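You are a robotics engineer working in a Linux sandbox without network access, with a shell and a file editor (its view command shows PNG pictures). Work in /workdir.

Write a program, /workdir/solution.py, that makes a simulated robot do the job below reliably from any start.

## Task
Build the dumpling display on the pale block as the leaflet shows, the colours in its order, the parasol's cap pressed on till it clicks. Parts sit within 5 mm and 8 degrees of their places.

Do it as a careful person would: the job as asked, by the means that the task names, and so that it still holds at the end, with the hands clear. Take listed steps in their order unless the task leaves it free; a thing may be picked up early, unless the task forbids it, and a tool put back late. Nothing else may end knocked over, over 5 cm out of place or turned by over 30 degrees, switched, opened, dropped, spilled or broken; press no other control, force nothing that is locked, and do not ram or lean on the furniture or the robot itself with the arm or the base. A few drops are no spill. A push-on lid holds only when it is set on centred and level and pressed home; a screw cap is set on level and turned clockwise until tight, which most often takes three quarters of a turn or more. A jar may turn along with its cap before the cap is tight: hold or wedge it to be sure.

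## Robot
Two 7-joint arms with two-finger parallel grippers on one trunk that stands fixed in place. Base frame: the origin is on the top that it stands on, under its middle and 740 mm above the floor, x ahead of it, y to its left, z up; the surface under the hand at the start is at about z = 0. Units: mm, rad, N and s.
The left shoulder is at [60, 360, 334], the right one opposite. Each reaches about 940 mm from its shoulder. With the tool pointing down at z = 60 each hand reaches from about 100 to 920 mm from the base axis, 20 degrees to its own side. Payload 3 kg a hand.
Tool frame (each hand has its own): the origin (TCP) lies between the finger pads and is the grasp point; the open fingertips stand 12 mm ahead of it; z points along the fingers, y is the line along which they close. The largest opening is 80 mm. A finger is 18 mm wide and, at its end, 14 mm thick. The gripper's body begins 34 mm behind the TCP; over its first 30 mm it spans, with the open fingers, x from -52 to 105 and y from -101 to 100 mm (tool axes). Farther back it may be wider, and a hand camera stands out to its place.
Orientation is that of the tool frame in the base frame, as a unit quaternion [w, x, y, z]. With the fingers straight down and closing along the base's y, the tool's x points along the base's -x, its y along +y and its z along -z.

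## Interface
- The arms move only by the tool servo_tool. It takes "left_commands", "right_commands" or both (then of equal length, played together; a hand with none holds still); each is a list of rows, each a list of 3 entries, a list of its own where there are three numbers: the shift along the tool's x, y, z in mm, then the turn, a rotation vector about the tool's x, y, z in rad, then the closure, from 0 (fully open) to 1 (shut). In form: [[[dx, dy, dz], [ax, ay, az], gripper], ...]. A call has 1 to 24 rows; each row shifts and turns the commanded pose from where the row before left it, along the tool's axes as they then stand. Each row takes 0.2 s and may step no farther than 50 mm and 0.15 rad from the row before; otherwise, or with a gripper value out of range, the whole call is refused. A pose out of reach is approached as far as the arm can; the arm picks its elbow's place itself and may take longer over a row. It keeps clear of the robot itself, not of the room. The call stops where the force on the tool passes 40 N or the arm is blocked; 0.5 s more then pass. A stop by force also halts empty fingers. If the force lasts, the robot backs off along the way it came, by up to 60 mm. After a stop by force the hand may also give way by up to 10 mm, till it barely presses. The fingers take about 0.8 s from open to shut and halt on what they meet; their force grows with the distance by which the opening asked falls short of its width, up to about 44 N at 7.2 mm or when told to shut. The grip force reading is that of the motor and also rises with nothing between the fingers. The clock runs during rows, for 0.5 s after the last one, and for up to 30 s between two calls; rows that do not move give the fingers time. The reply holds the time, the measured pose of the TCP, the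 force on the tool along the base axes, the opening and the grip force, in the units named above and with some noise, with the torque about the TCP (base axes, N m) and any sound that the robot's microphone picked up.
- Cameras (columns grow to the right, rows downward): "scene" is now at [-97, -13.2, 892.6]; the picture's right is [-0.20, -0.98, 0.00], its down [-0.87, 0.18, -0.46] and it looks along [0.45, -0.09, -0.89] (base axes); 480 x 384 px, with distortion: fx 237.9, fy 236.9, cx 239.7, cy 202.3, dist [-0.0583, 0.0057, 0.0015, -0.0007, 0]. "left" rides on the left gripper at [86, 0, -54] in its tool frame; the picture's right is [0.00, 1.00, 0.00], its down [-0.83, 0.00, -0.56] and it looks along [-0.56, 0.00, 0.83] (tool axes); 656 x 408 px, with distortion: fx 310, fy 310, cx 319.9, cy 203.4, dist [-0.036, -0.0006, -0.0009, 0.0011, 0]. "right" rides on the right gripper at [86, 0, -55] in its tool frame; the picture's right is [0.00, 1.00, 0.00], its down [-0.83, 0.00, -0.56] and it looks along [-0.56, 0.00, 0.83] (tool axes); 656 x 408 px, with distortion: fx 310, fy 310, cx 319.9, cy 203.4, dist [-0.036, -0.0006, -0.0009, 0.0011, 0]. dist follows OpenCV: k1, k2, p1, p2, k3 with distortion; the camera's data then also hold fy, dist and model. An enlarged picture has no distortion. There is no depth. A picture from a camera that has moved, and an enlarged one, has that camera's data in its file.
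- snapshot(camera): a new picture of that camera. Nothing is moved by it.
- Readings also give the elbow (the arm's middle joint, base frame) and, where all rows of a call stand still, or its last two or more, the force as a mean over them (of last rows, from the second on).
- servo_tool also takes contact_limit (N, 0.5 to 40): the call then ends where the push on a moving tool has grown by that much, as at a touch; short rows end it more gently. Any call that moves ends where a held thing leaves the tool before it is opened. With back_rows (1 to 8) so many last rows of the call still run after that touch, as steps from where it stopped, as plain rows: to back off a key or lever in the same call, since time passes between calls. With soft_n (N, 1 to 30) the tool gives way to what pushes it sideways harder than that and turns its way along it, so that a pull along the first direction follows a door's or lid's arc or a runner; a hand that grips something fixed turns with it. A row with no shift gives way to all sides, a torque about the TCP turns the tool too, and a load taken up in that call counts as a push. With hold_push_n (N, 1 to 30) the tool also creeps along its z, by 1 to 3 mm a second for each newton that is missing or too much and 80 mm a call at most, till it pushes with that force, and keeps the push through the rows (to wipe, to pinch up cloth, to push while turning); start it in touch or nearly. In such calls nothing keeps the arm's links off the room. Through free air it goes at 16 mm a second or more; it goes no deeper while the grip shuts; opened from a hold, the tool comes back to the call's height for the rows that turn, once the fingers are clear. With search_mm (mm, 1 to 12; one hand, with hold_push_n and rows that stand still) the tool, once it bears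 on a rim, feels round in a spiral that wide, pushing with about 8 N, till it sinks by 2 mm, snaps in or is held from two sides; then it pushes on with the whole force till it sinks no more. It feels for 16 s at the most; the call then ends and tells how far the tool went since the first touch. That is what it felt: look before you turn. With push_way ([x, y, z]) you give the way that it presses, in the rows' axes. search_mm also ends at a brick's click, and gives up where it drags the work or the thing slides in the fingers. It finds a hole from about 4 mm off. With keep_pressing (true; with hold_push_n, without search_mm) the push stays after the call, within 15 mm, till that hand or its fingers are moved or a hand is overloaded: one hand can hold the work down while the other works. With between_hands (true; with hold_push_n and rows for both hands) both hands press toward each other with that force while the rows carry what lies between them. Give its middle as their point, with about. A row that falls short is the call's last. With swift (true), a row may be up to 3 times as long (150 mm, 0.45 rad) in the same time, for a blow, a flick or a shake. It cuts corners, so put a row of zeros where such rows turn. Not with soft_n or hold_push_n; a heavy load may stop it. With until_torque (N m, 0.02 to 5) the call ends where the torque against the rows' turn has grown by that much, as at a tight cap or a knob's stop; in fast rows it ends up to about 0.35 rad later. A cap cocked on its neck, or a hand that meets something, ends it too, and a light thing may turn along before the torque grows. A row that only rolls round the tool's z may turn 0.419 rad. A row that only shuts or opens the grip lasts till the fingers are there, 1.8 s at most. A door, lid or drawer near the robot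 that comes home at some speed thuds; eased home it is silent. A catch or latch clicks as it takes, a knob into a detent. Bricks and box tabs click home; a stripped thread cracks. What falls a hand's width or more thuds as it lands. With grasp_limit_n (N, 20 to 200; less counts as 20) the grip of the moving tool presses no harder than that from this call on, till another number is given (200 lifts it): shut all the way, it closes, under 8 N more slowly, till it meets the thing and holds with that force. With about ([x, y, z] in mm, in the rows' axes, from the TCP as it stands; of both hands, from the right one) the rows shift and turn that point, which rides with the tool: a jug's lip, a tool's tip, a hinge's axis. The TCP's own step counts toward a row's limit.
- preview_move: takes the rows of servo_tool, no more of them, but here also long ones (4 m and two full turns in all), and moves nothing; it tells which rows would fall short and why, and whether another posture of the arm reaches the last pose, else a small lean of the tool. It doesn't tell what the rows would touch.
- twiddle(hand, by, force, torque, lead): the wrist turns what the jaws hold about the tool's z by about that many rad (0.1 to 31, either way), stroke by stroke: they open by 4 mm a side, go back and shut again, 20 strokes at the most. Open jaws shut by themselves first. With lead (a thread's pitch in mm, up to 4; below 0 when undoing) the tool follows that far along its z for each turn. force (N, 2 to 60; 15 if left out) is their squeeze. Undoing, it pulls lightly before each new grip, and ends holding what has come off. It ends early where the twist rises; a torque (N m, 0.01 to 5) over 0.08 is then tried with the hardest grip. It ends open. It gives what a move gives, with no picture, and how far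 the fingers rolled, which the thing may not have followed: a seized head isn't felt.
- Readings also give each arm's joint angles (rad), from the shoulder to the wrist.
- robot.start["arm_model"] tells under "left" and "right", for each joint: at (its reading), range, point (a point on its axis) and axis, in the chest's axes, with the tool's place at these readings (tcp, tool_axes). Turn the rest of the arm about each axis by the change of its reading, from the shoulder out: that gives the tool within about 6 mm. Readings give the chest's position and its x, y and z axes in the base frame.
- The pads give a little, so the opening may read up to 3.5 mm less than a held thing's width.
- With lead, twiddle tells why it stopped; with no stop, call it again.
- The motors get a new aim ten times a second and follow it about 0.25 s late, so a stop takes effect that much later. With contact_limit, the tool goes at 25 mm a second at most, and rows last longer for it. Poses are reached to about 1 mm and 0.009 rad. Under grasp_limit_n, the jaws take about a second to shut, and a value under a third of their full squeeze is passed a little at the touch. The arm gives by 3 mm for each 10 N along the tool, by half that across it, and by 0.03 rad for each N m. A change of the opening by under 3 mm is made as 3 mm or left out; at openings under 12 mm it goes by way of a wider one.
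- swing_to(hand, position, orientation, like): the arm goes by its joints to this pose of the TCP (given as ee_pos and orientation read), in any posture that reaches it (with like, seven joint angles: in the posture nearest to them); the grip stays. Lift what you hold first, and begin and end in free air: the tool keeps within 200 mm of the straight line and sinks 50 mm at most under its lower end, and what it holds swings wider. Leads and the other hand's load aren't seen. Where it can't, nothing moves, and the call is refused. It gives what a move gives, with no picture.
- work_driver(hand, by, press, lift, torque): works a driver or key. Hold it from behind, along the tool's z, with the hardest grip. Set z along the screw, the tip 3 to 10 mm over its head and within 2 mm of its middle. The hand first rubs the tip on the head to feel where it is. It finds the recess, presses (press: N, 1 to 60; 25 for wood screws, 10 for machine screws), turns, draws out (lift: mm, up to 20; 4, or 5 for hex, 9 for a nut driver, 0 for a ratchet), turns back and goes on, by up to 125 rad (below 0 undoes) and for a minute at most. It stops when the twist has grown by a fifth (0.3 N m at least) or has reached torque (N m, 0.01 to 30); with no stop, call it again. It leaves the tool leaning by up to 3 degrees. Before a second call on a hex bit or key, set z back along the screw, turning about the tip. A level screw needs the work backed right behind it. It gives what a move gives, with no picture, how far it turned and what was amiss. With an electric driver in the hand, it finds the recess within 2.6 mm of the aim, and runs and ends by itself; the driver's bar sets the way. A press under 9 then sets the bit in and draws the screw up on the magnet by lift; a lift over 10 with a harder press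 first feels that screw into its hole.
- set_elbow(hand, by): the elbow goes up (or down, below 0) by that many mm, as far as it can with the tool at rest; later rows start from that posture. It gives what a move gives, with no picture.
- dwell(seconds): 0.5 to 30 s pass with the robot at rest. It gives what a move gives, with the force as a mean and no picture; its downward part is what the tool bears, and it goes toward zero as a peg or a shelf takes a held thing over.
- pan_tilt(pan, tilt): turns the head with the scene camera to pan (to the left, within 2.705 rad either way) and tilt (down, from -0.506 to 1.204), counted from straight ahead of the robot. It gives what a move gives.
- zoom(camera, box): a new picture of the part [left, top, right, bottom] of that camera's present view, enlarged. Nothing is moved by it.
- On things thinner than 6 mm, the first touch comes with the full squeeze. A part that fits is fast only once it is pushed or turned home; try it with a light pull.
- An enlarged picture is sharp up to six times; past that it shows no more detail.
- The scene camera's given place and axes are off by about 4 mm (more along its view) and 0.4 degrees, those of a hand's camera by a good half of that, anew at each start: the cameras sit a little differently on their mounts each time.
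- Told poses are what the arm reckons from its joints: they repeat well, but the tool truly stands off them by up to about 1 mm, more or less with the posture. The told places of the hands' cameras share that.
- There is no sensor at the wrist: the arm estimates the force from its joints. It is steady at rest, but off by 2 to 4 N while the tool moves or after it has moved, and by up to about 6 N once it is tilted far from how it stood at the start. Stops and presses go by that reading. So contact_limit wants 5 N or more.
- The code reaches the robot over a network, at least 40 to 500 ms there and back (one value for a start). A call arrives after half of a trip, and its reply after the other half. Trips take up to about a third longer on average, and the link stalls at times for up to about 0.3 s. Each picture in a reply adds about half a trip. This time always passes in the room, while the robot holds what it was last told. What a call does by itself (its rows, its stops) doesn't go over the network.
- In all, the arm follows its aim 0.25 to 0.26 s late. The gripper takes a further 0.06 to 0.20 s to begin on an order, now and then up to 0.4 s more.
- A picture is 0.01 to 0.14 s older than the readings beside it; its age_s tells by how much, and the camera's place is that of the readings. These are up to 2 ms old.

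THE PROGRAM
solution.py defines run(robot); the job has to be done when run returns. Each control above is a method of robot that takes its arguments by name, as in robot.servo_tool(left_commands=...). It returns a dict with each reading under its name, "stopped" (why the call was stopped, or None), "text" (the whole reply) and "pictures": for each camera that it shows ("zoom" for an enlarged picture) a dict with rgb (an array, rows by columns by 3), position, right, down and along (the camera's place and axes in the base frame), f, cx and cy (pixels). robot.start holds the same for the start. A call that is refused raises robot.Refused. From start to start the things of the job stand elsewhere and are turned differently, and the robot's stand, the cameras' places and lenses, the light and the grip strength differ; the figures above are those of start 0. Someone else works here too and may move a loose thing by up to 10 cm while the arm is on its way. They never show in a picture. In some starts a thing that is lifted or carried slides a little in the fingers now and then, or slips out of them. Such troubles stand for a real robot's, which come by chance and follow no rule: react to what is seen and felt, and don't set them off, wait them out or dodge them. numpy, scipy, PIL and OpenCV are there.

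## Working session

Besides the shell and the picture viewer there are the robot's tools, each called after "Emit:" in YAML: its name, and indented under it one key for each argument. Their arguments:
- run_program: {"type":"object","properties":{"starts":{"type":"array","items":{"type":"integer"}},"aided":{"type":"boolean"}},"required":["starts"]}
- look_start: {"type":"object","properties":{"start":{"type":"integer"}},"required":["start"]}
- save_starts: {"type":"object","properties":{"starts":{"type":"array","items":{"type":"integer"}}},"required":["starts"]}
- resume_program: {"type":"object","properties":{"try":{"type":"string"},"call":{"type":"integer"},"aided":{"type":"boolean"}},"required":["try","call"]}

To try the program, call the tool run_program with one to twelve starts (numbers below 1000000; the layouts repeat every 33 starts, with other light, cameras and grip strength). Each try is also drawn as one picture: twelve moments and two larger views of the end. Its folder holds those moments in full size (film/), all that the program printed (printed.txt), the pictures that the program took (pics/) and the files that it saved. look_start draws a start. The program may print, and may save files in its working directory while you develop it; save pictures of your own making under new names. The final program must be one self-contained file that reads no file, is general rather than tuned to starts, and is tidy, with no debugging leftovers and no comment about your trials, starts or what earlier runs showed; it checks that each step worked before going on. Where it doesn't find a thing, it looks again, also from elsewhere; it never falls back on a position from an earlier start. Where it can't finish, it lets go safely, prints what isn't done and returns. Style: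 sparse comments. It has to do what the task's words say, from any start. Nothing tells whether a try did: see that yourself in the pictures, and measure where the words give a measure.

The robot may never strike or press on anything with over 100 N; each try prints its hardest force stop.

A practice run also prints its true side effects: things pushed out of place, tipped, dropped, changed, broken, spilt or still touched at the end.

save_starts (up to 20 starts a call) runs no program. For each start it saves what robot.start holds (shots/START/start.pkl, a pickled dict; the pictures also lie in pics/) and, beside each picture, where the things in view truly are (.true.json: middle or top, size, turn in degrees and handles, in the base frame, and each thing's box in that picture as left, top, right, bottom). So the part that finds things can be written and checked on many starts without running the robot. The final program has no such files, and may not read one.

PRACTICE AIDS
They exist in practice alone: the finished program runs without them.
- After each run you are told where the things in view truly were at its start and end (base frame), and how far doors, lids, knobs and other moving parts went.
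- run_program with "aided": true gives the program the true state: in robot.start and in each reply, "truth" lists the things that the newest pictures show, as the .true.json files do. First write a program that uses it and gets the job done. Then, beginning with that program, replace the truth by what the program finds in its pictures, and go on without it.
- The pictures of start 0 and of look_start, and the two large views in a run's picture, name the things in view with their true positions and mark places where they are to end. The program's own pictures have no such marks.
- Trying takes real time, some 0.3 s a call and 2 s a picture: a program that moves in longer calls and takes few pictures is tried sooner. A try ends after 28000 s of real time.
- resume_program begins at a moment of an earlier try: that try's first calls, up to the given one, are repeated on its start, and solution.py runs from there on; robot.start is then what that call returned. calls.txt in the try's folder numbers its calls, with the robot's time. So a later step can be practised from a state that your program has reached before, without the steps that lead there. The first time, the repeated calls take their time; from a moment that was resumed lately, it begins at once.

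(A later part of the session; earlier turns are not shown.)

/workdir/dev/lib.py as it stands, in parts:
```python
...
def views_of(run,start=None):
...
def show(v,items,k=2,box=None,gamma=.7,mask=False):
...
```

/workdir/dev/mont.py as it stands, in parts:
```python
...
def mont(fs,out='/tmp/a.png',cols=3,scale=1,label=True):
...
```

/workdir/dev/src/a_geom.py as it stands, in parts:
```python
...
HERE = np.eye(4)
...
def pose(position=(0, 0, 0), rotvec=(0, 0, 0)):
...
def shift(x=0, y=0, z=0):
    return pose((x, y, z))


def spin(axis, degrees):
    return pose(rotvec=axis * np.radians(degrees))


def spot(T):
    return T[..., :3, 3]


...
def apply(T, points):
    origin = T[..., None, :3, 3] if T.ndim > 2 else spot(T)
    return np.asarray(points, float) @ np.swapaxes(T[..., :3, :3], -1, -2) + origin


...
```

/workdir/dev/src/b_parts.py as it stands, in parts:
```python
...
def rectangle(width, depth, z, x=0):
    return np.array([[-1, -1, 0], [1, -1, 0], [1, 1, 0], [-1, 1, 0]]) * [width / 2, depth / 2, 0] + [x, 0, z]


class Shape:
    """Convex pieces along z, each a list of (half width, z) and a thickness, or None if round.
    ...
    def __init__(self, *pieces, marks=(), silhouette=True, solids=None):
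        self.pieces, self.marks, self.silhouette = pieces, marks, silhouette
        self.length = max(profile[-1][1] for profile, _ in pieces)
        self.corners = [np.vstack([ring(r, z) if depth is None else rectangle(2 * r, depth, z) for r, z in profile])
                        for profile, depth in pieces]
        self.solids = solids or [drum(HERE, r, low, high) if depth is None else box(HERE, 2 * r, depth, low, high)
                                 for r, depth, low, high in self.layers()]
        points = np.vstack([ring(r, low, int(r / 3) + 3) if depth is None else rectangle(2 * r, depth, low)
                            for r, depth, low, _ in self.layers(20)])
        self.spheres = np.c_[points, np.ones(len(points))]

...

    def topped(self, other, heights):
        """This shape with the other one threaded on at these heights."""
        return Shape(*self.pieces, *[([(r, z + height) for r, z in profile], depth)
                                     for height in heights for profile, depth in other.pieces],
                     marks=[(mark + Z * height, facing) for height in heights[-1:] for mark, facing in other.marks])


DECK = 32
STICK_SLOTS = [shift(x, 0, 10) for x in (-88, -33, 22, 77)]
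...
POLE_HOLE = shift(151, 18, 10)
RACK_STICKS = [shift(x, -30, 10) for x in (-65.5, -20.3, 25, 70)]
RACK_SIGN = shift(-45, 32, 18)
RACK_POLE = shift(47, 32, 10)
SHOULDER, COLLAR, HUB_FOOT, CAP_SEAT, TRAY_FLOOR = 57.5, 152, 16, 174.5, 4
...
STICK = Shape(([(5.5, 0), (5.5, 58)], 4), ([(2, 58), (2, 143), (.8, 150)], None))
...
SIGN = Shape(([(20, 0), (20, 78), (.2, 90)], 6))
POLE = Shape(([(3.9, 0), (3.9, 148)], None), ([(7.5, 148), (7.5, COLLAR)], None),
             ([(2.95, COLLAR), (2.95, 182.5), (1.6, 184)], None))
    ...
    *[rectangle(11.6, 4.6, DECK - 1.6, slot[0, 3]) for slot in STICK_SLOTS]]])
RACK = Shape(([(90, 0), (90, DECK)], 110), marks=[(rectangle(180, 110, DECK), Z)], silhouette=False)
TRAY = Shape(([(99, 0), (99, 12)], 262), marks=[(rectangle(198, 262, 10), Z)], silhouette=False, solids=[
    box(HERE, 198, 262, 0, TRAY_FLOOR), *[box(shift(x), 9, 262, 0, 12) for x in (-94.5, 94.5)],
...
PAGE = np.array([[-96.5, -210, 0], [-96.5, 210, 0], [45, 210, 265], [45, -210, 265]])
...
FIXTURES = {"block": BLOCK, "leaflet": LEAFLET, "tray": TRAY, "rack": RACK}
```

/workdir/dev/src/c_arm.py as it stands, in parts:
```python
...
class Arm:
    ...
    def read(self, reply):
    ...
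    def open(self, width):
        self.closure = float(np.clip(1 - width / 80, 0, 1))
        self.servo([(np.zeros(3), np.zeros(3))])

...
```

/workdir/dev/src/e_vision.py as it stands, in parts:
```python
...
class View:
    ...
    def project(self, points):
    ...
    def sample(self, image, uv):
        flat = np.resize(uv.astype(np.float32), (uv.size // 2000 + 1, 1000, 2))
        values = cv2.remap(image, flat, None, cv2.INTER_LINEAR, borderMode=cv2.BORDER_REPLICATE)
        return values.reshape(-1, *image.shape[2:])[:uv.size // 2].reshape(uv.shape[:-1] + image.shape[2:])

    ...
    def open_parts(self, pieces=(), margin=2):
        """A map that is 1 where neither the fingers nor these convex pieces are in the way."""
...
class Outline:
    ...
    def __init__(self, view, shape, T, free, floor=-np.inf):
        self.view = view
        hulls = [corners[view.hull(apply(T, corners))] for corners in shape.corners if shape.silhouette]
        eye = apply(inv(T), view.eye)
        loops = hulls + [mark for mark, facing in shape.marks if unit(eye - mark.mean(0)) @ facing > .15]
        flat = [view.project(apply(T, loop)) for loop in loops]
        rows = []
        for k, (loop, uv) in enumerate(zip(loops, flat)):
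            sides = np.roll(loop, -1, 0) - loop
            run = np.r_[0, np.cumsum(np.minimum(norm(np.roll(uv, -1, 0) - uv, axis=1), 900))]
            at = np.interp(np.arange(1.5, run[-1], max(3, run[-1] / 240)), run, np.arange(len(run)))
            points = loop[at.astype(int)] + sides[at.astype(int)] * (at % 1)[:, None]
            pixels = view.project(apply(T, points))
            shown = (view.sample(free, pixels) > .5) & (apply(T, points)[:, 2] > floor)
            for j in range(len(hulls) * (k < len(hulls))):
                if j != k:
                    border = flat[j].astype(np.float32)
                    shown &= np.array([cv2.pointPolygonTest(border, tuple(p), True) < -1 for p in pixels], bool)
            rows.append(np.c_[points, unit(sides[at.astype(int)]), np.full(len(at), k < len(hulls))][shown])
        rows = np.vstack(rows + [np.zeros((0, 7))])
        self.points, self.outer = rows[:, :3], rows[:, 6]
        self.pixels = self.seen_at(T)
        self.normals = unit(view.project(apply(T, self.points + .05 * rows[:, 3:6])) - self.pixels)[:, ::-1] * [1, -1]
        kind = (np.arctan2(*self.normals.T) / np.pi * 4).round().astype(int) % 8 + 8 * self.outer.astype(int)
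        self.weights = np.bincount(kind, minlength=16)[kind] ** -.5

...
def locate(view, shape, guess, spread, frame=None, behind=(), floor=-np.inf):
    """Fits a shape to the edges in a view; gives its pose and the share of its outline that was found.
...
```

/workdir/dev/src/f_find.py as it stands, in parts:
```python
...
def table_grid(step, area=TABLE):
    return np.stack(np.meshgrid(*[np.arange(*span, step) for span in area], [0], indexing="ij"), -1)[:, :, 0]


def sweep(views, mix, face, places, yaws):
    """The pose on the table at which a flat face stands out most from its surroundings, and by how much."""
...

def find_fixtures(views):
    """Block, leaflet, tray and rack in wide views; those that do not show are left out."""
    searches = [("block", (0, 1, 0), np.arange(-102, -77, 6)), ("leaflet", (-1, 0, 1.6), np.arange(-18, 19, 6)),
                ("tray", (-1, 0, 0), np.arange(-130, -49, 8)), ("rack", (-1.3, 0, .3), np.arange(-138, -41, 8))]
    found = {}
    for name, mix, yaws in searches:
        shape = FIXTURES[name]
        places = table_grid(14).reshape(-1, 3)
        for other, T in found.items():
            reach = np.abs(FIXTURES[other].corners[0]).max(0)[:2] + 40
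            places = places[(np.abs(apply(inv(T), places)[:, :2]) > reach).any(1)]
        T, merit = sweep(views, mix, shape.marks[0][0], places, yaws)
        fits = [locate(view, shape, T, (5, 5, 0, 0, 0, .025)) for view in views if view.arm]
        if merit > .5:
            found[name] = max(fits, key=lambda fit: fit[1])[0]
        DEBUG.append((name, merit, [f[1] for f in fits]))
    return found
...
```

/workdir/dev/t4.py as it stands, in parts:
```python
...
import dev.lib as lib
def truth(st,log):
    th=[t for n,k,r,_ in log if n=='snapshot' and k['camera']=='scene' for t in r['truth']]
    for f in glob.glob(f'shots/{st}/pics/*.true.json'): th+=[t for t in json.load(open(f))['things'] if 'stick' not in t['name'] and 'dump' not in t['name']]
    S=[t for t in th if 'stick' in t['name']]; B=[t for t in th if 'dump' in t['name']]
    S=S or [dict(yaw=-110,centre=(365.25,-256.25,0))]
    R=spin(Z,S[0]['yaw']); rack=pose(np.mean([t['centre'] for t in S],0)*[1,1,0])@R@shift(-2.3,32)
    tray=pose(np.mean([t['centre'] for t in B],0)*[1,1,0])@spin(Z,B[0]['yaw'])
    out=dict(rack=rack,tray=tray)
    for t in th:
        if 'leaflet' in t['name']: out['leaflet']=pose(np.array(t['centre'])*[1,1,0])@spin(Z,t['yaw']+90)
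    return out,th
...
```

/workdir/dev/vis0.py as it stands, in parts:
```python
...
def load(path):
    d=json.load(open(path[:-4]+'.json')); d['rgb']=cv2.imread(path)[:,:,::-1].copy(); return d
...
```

View /tmp/a.png

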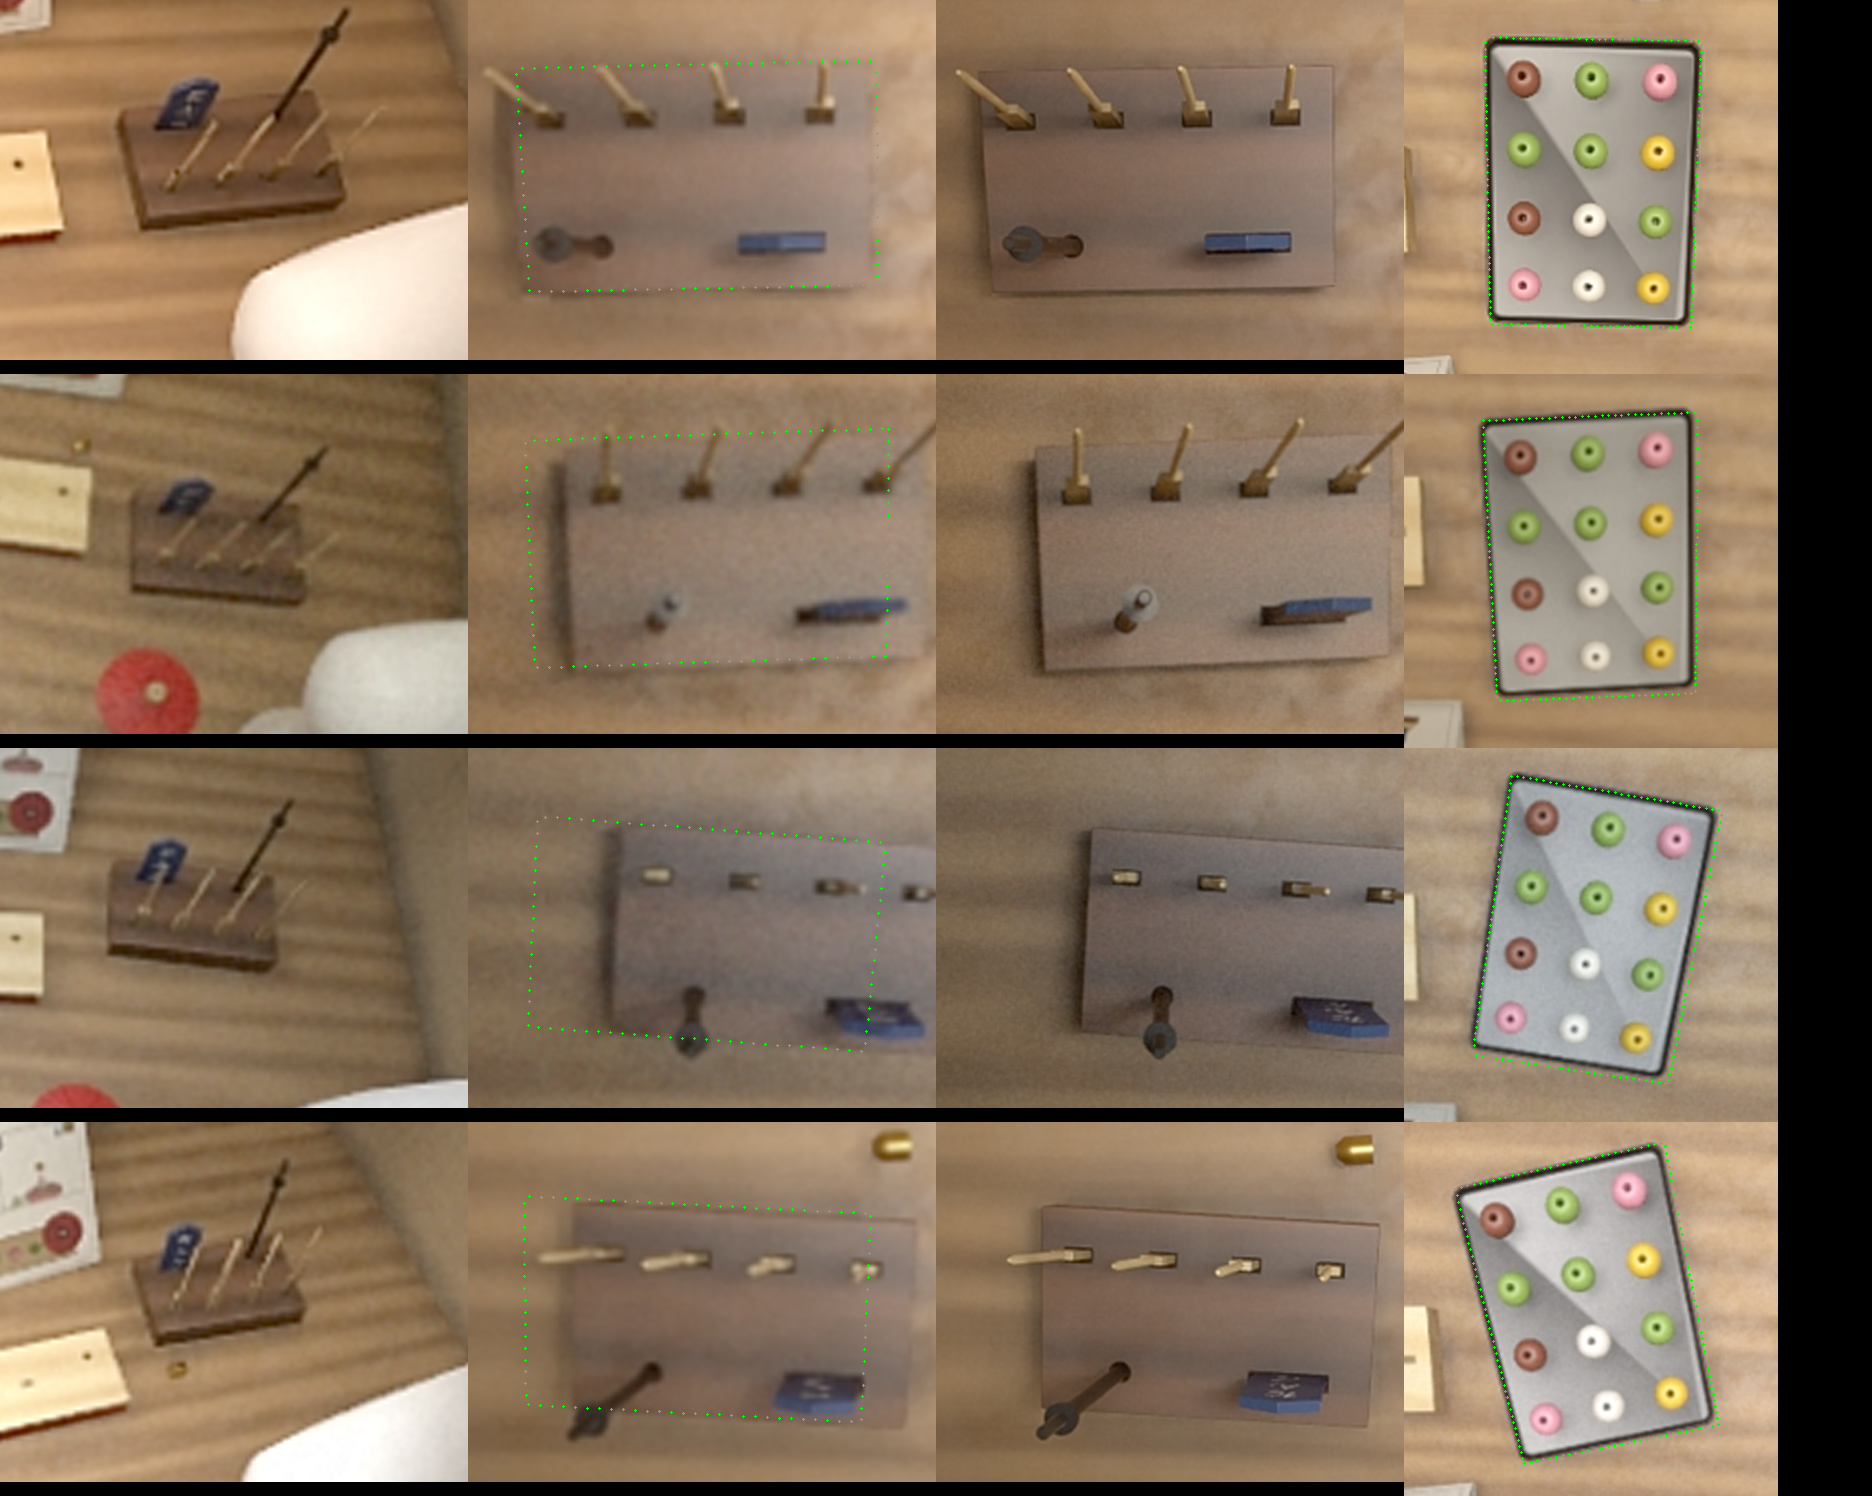

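```bash
cd /workdir; python3 - <<'E'
s=open('dev/t4.py').read()
a=s.index("    S=S or"); b=s.index("    tray=")
s=s[:a]+'''    x0,y0,x1,y1,yaw=RK[st]; rack=pose(((x0+x1)/2,(y0+y1)/2,0))@spin(Z,yaw)@shift(-2.3,32)
'''+s[b:]
s=s.replace("def truth","""RK={0:(405,-361,372,-492,-104),1:(372,-170,374,-305,-89),2:(425,-355,420,-490,-92),4:(406,-268,408,-403,-89),5:(288,-326,290,-461,-89),8:(407,-362,399,-496,-93),10:(344,-340,350,-475,-87),11:(221,-278,236,-412,-84),14:(334,-322,325,-457,-94),17:(255,-203,261,-338,-88),20:(440,-265,380,-386,-117),26:(400,-228,391,-362,-94),28:(339,-304,416,-415,-55),30:(388,-193,342,-320,-110)}
def truth""")
s=s.replace("tray=pose(np.mean([t['centre'] for t in B],0)*[1,1,0])","tray=pose(np.mean([t['centre'] for t in B],0)*[1,1,0]+(0 if len(B)==12 else np.nan))")
s=s.replace("and 0:","and n in('rack',):" if 0 else "and 1:")
open('dev/t4.py','w').write(s)
E
sed -i 's/("rack", (-1.3, 0, .3)/("rack", (-2.6, 0, 1.4)/' dev/src/f_find.py; python3 dev/t4.py | sed 's/| bl[^|]*| le[^|]*//' | awk '/^ /{printf "%s",$0;next}{printf "\n%s",$0}' | tr -s ' '
```

```text
0 | 4.7 | tr 3.2 [0.9 0.9] err[ 3. 3. -1.] | ra 1.3 [0.6 0.3] err[0. 8. 5.]
1 | 3.6 | tr 1.8 [0.7 0.9] err[ 3. -3. 0.] | ra 1.4 [0.4 0.5] err[ 5. 19. -3.]
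2 | 4.0 | tr 2.5 [0.9 0.9] err[ 1. 5. -0.] | ra 1.2 [0.4 0.3] err[3. 7. 5.]
4 | 3.9 | tr 2.0 [0.7 0.9] err[ 4. -1. -1.] | ra 1.4 [0.4 0.4] err[ 1. -12. 8.]
5 | 3.8 | tr 1.4 [0.8 0.9] err[ 3. -0. -0.] | ra 1.2 [0.4 0.3] err[-5. 14. 7.]
8 | 3.8 | tr 2.5 [0.9 0.7] err[ 3. -1. 0.] | ra 1.1 [0.5 0.5] err[ 4. 14. -3.] blue sign [-44.2 33.66 63. ] parasol pole [ 46.99 32.43 102. ] blue sign [-44.2 33.66 63. ] parasol pole [ 46.99 32.43 102. ] blue sign [-44.2 33.66 63. ] parasol pole [ 46.99 32.43 102. ] blue sign [-44.2 33.66 63. ] parasol pole [ 46.99 32.43 102. ]
10 | 3.4 | tr 3.4 [0.8 0.9] err[5. 4. 0.] | ra 1.1 [0.5 0.3] err[-0. 5. 3.] blue sign [-44.83 33.56 63. ] blue sign [-44.83 33.56 63. ] blue sign [-44.83 33.56 63. ] blue sign [-44.83 33.56 63. ]
11 | 3.6 | tr 2.5 [0.9 0.8] err[-2. -5. -0.] | ra 1.5 [0.7 0.6] err[-30. -2. -0.]
14 | 3.7 | tr 2.8 [0.8 0.8] err[ 5. 1. -0.] | ra 1.5 [0.5 0.4] err[-20. 0. 3.]
17 | 4.0 | tr 2.2 [0.9 0.7] err[ 3. -3. 1.] | ra 1.3 [0.6 0.3] err[ 2. -23. -3.] blue sign [-45.97 32.72 63. ] parasol pole [ 46.11 33.51 102. ] blue sign [-45.97 32.72 63. ] parasol pole [ 46.11 33.51 102. ] blue sign [-45.97 32.72 63. ] parasol pole [ 46.11 33.51 102. ] blue sign [-45.97 32.72 63. ] parasol pole [ 46.11 33.51 102. ]
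20 | 4.3 | tr 1.4 [0.9 0.9] err[12. -3. 0.] | ra 1.3 [0.8 0.6] err[ 2. -4. 0.]
26 | 4.2 | tr 1.9 [0.8 0.9] err[ 8. -3. -0.] | ra 1.3 [0.6 0.7] err[0. 1. 0.] blue sign [-45.3 32.34 63. ] parasol pole [ 46.89 32.77 102. ] blue sign [-45.3 32.34 63. ] parasol pole [ 46.89 32.77 102. ] blue sign [-45.3 32.34 63. ] parasol pole [ 46.89 32.77 102. ] blue sign [-45.3 32.34 63. ] parasol pole [ 46.89 32.77 102. ]
28 | 4.1 | tr 2.9 [0.9 0.9] err[ 6. 4. -0.] | ra 1.2 [0.8 0.4] err[-1. -1. -1.]
30 | 4.1 | tr 2.8 [0.9 0.9] err[ 4. 0. -0.] | ra 1.5 [0.4 0.4] err[ 4. 6. -8.] blue sign [-45.52 33.6 63. ] parasol pole [ 46.24 32.94 102. ] blue sign [-45.52 33.6 63. ] parasol pole [ 46.24 32.94 102. ] blue sign [-45.52 33.6 63. ] parasol pole [ 46.24 32.94 102. ] blue sign [-45.52 33.6 63. ] parasol pole [ 46.24 32.94 102. ]
```

```bash
cd /workdir; python3 - <<'E'
s=open('dev/src/b_parts.py').read()
a=s.index('    def topped('); b=s.index('DECK = 32')
s=s[:a].rstrip()+'''


class Group:
    """Shapes at poses, seen as one."""

    def __init__(self, *members):
        self.hulls = [apply(T, hull) for shape, T in members for hull in shape.hulls]
        self.marks = [(apply(T, mark), T[:3, :3] @ facing) for shape, T in members for mark, facing in shape.marks]


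'''+s[b:]
s=s.replace("self.pieces, self.marks, self.silhouette = pieces, marks, silhouette","self.pieces, self.marks = pieces, marks")
s=s.replace("        self.solids = solids or","        self.hulls = self.corners if silhouette else []\n        self.solids = solids or")
s=s.replace("RACK_STICKS = [shift(x, -30, 10) for x in (-65.5, -20.3, 25, 70)]","RACK_STICKS = [shift(x, -30, 10) @ spin(X, 1.4) for x in (-67.5, -22.5, 22.5, 67.5)]")
s=s.replace("RACK_SIGN = shift(-45, 32, 18)\nRACK_POLE = shift(47, 32, 10)","RACK_SIGN = shift(-47.4, 33, 18)\nRACK_POLE = shift(44.4, 33, 10)")
s=s.replace('''RACK = Shape(([(90, 0), (90, DECK)], 110), marks=[(rectangle(180, 110, DECK), Z)], silhouette=False)''','''RACK = Shape(([(90, 0), (90, DECK)], 110), marks=[(rectangle(180, 110, DECK), Z)], silhouette=False)
RACKED = [(STICK, T) for T in RACK_STICKS] + [(SIGN, RACK_SIGN), (POLE, RACK_POLE)]''')
open('dev/src/b_parts.py','w').write(s)
s=open('dev/src/e_vision.py').read()
s=s.replace("for corners in shape.corners if shape.silhouette]","for corners in shape.hulls]")
open('dev/src/e_vision.py','w').write(s)
s=open('dev/t4.py').read()
s=s.replace("shift(-2.3,32)","shift(0,32)").replace("and 1:","and 0:")
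open('dev/t4.py','w').write(s)
E
cat > /tmp/t.py <<'E'
from dev.t4 import *
G=Group((RACK,HERE),*RACKED); ims=[]
for run,st in [(14,0),(14,1),(14,2)]+[(15,s) for s in SURV]:
    get,V,arms,log=views_of(run,st); vs=[get(i) for i in (5,6,7)]; tr,th=truth(st,log)
    F=pickle.load(open('/tmp/fix.pkl','rb'))[st]
    places=table_grid(14).reshape(-1,3); places=places[norm(places-spot(tr['rack']),axis=1)<150]
    e=lambda T:six(inv(tr['rack'])@T)[[0,1,5]].round(0)
    T,m=sweep(vs,(-1.3,0,.3),rectangle(186,118,DECK*.6),places,np.arange(-138,-41,8))
    T1,s1=locate(vs[0],G,T,(14,14,0,0,0,.08),floor=DECK-1)
    T2,s2=locate(vs[2],G,T1,(6,6,0,0,0,.025),floor=DECK-1)
    T3,s3=locate(vs[2],G,T,(14,14,0,0,0,.08),floor=DECK-1)
    print(st,e(T),round(m,1),'scene',e(T1),round(s1,2),'then right',e(T2),round(s2,2),'direct',e(T3),round(s3,2))
    if run==15 and len(ims)<6:
        v=get(8); T4,s=locate(v,G,T2,(2,2,0,0,0,.01),floor=DECK-1); ims.append(show(v,[(G,T4)],k=2.5,box='auto'))
mont(ims,'/tmp/a.png',3)
E
PYTHONPATH=. python3 /tmp/t.py
```

```text
Traceback (most recent call last):
  File "/tmp/t.py", line 1, in <module>
    from dev.t4 import *
  File "/workdir/dev/t4.py", line 2, in <module>
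    from dev.lib import *
  File "/workdir/dev/lib.py", line 3, in <module>
    for f in sorted(glob.glob('/workdir/dev/src/[a-z]_*.py')): exec(compile(open(f).read(),f,'exec'))
                                                               ~~~~^^^^^^^^^^^^^^^^^^^^^^^^^^^^^^^^^^
  File "/workdir/dev/src/a_geom.py", line 7, in <module>
    import cv2
ModuleNotFoundError: No module named 'cv2'
```

View /tmp/a.png

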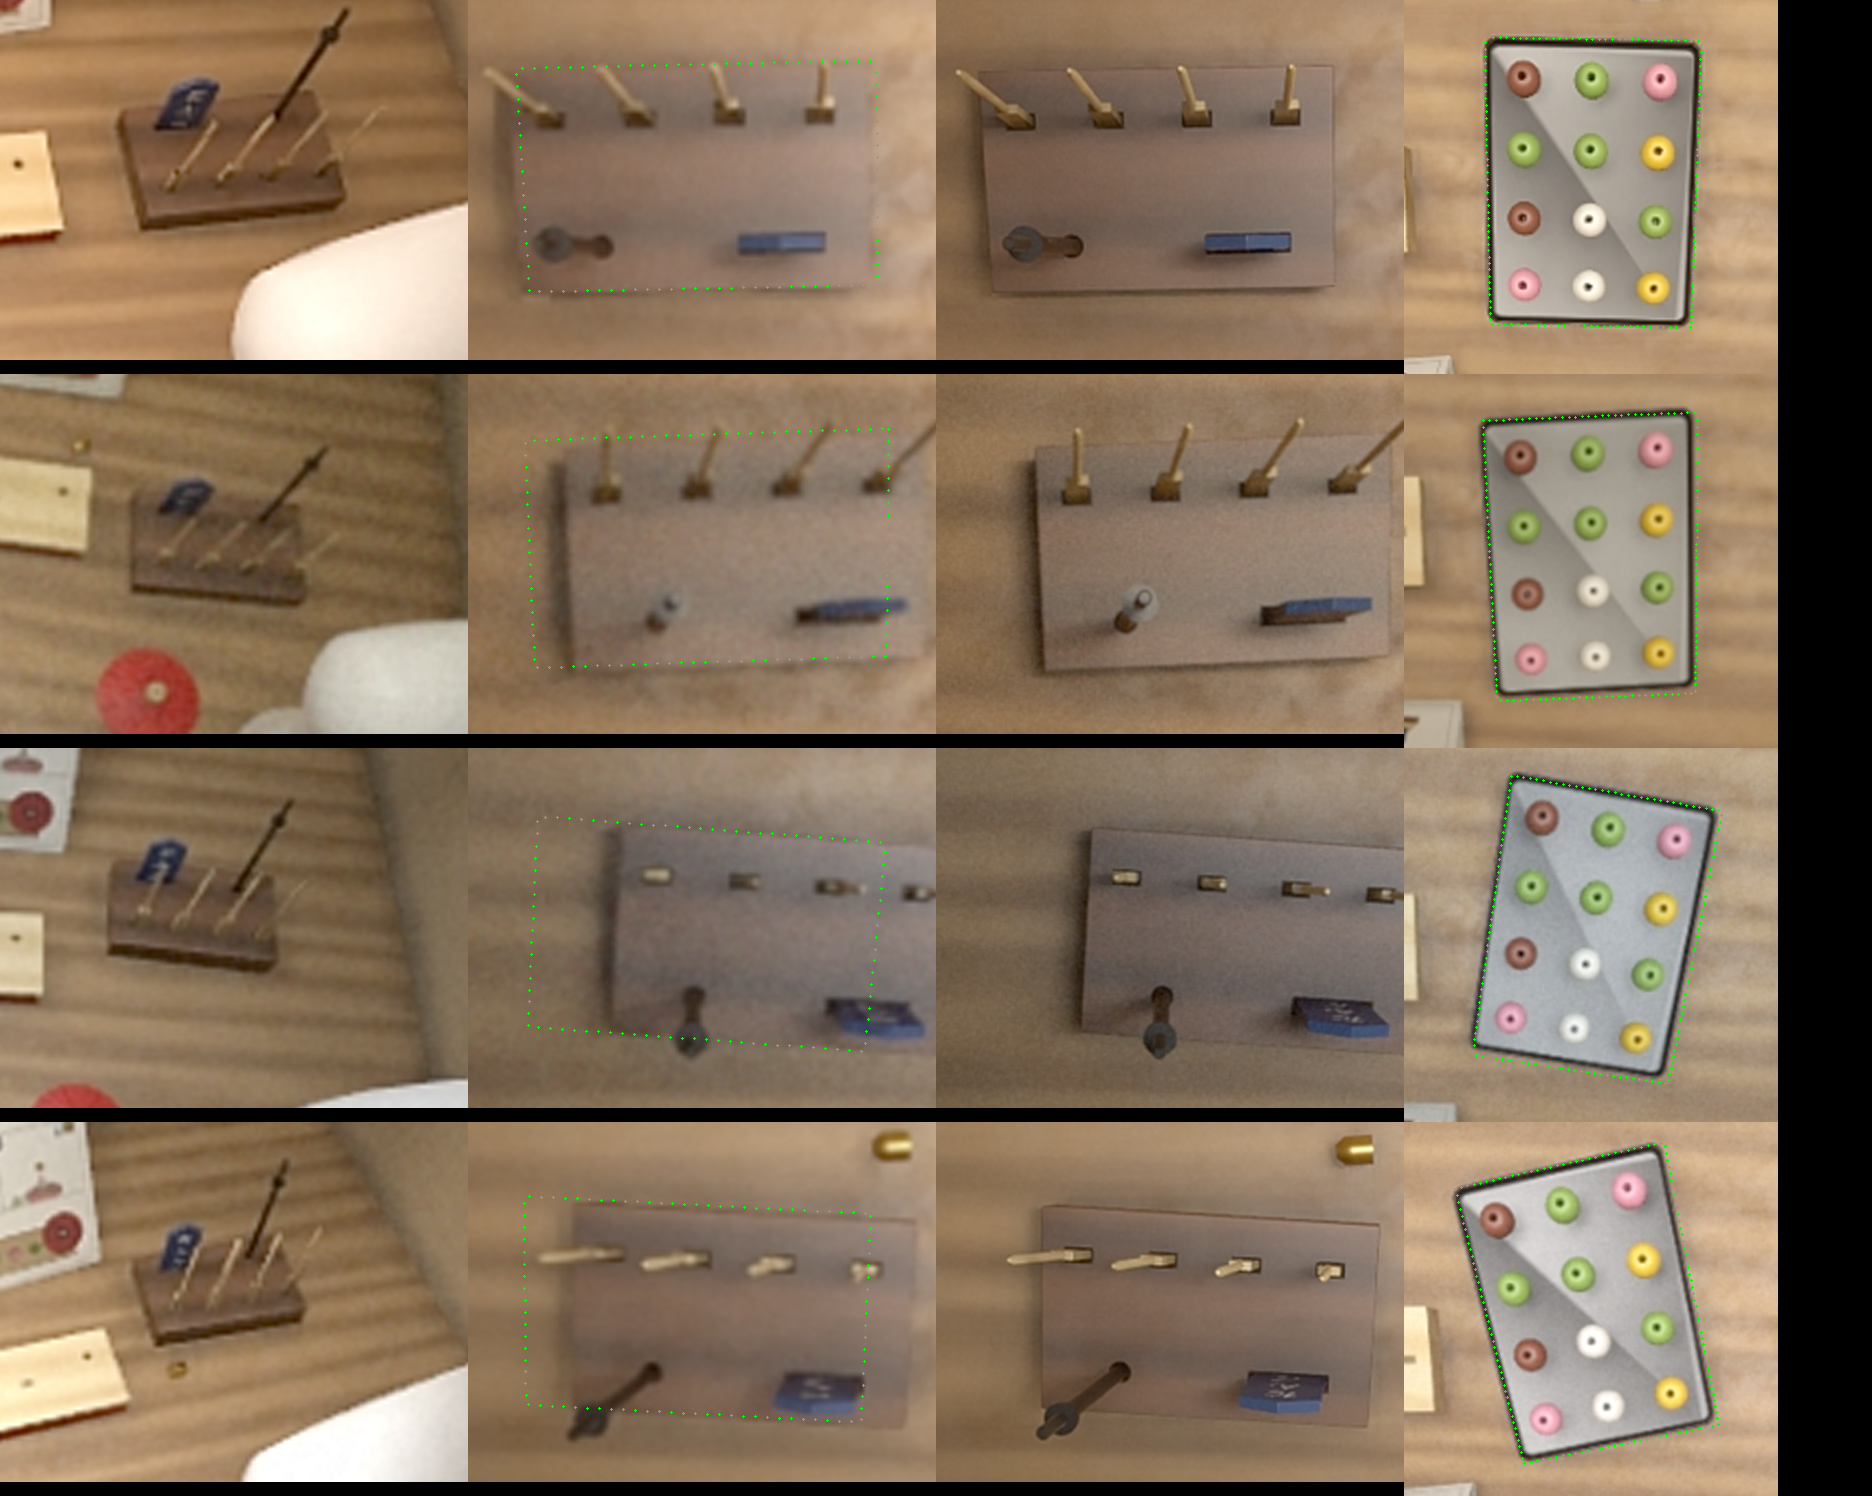

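```bash
cd /workdir; python3 - < /tmp/t.py
```

```text
0 [ 0. -2.  6.] 1.1 scene [ -6. -18.   1.] 0.58 then right [ 3. -2. -1.] 0.57 direct [ 4. -1. -1.] 0.56
1 [ -3.   5. -18.] 0.9 scene [ -3. -11.  -7.] 0.51 then right [ 1. -2. -1.] 0.58 direct [ 1. -1. -1.] 0.59
2 [-12.   3.   3.] 1.1 scene [-10.   1.  -0.] 0.66 then right [-2. -0.  0.] 0.5 direct [-2. -1.  0.] 0.5
4 [ 3. -5.  5.] 1.1 scene [ 2. -0. -0.] 0.63 then right [-4. -3. -1.] 0.52 direct [-4. -3. -1.] 0.52
5 [-13.   9.   4.] 1.3 scene [-10.  15.  -0.] 0.73 then right [ 1.  4. -1.] 0.52 direct [ 2. -0.  0.] 0.61
8 [-11.   4.   4.] 1.0 scene [-5. 12. -1.] 0.67 then right [-4.  0. -1.] 0.64 direct [-5. -0. -1.] 0.64
10 [-4.  1.  5.] 1.0 scene [-2.  7. -0.] 0.71 then right [-1.  3. -1.] 0.54 direct [-1.  3. -1.] 0.54
11 [-26.   0.  -1.] 1.5 scene [-6.  1. -1.] 0.72 then right [-3. -5.  0.] 0.68 direct [-3. -5.  0.] 0.69
14 [-20.   1.   5.] 1.2 scene [-10.   3.   1.] 0.73 then right [-3. -0.  0.] 0.52 direct [-3. -0.  0.] 0.52
17 [-13.   4.   3.] 1.1 scene [-12. -11.   1.] 0.56 then right [3. 1. 1.] 0.54 direct [3. 2. 1.] 0.54
20 [20.  1.  4.] 0.9 scene [-13.   5.   1.] 0.67 then right [ 2.  1. -1.] 0.59 direct [ 3.  1. -0.] 0.57
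26 [-15.  -8.  -1.] 1.2 scene [-15.   2.  -0.] 0.68 then right [-2.  1.  0.] 0.53 direct [-2.  1.  0.] 0.53
28 [-11.   3.   4.] 1.3 scene [-7. -3.  2.] 0.67 then right [-0.  2.  0.] 0.5 direct [-0.  2. -1.] 0.5
30 [-16.   4.  -0.] 1.3 scene [-4.  8.  0.] 0.73 then right [-3.  1.  0.] 0.58 direct [-3.  1. -0.] 0.58
```

```bash
cd /workdir; python3 - <<'E'
s=open('dev/src/f_find.py').read()
a=s.index('def find_fixtures')
s=s[:a]+'''FIXTURE_LOOKS = {
    "block": ((0, 1, 0), rectangle(360, 96, DECK), np.arange(-102, -77, 6)),
    "leaflet": ((-1, 0, 1.6), PAGE, np.arange(-18, 19, 6)),
    "tray": ((-1, 0, 0), rectangle(198, 262, 10), np.arange(-130, -49, 8)),
    "rack": ((-1.3, 0, .3), rectangle(186, 118, DECK * .6), np.arange(-138, -41, 8))}


def find_fixture(views, name, figure, others):
    """Where a fixture stands in wide views, clear of the others (shape, pose); None if it does not show."""
    mix, face, yaws = FIXTURE_LOOKS[name]
    places = table_grid(14).reshape(-1, 3)
    for shape, T in others:
        places = places[(np.abs(apply(inv(T), places)) > shape.corners[0].max(0) + 40)[:, :2].any(1)]
    T, merit = sweep(views, mix, face, places, yaws)
    T, support = max((locate(view, figure, T, (14, 14, 0, 0, 0, .07)) for view in views if view.arm),
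                     key=lambda fit: fit[1])
    return T if merit > .5 and support > .4 else None


def find_wall(views, way, distances, spans, behind):
    """How far off a wall stands in this direction, from the dark line at its foot."""
    strip = np.multiply.outer(distances, way)[:, None] + np.multiply.outer(spans, np.abs(np.cross(way, Z)))
    dips = []
    for view in views:
        shade, free = np.moveaxis(view.sample(np.dstack([view.logs[..., 1], view.open_parts(behind)]),
                                              view.project(strip)), 2, 0)
        dips.append((np.minimum(shade[:-8], shade[8:]) - shade[4:-4]) * free[:-8] * free[8:])
    depth = np.clip(dips, -.1, .3).sum((0, 2))
    return distances[4 + depth.argmax()], depth


def tints(logs):
    return logs @ np.float32([[1, 0, 0], [-1, -1, 1], [0, 1, 0]])


def table_tint(view):
    return np.median(view.sample(tints(view.logs), view.project(table_grid(10, ((150, 520), (-480, 480))))), (0, 1))


def likeness(view, tint):
    """From 0 to 1 for each pixel: how near it is to a tint, given relative to the table's."""
    off = (tints(view.logs) - view.arm.table_tint - tint) / np.float32([.17, .25, .4])
    return np.exp(-.5 * (off ** 2).sum(-1)).astype(np.float32)


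def blobs(view, tint, radius, height, behind):
    """Places on the table where a patch of this tint and size stands out, the best first."""
    grid = table_grid(2.5) + Z * height
    like = view.sample(likeness(view, tint) * view.open_parts(behind, 0), view.project(grid))
    merit = cv2.GaussianBlur(like, (0, 0), radius / 5) - cv2.GaussianBlur(like, (0, 0), radius / 2)
    peaks = (merit == cv2.dilate(merit, np.ones((int(radius * .6) | 1,) * 2))) & (merit > .03)
    order = np.argsort(-merit[peaks])
    return grid[peaks][order], merit[peaks][order]


'''
open('dev/src/f_find.py','w').write(s)
E
cat > /tmp/t.py <<'E'
from dev.t4 import *
TI=dict(brown=(.24,.13,-.45),green=(-.44,-.35,.28),pink=(.15,.43,.15),white=(-.23,.3,.57),yellow=(-.08,-.65,.38),cap=(.1,-.6,-.4),canopy=(.9,.35,-.7))
FF={}
for run,st in [(14,0),(14,1),(14,2)]+[(15,s) for s in SURV]:
    get,V,arms,log=views_of(run,st); vs=[get(i) for i in (5,6,7)]; tr,th=truth(st,log)
    F={}
    for n in FIXTURES: F[n]=find_fixture(vs,n,Group((RACK,HERE),*RACKED) if n=='rack' else FIXTURES[n],[(FIXTURES[k],T) for k,T in F.items()])
    FF[st]=F
    behind=[apply(F['leaflet'],PAGE)]
    w,d=find_wall(vs[1:],-Y,np.arange(480,800,4),np.arange(150,600,10),behind); b,e=find_wall(vs[1:],X,np.arange(F['leaflet'][0,3]+60,F['leaflet'][0,3]+260,4),np.arange(-520,520,10),behind)
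    print(st,'rack',six(inv(tr['rack'])@F['rack'])[[0,1,5]].round(0),'tray',six(inv(tr['tray'])@F['tray'])[[0,1,5]].round(0),'wall',w+round(F['block'][1,3]),d.max().round(1),'back',round(b-F['leaflet'][0,3]),e.max().round(1),end=' | ')
    for v in vs[1:]: v.arm.table_tint=table_tint(v)
    for c,n in (('brown',2),('green',4),('pink',2),('white',2),('yellow',2)):
        P,m=blobs(vs[1],TI[c],16,20,behind); B=np.array([t['centre'] for t in th if c in t['name']]); ok=cdist(P,B).min(1)<12
        print(c[0],f'{m[ok].min():.2f}/{max([0,*m[~ok]]):.2f}',end=' ')
    for c,r,h in (('cap',9,8),('canopy',52,8)):
        P,m=blobs(vs[2],TI[c],r,h,behind); print(c,P[0,:2].round(),m[:3],end=' '); F[c]=P[0]
    print(); F['wall']=w; F['back']=b
pickle.dump(FF,open('/tmp/fix.pkl','wb'))
E
python3 - < /tmp/t.py
```

```text
0 rack [-3.  3.  0.] tray [-2.  2. -0.] wall 601 10.5 back 152 1.7 | b 0.42/0.25 g 0.48/0.04 p 0.45/0.11 w 0.24/0.39 y 0.43/0.00 cap [ 532. -340.] [0.22 0.17 0.15] canopy [ 202. -348.] [0.28] 
1 rack [ 1. -1. -1.] tray [11. -3. -0.] wall 604 11.9 back 88 1.0 | b 0.41/0.20 g 0.45/0.04 p 0.42/0.12 Traceback (most recent call last):
  File "<stdin>", line 15, in <module>
    return umr_minimum(a, axis, None, out, keepdims, initial, where)
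ValueError: zero-size array to reduction operation minimum which has no identity
```

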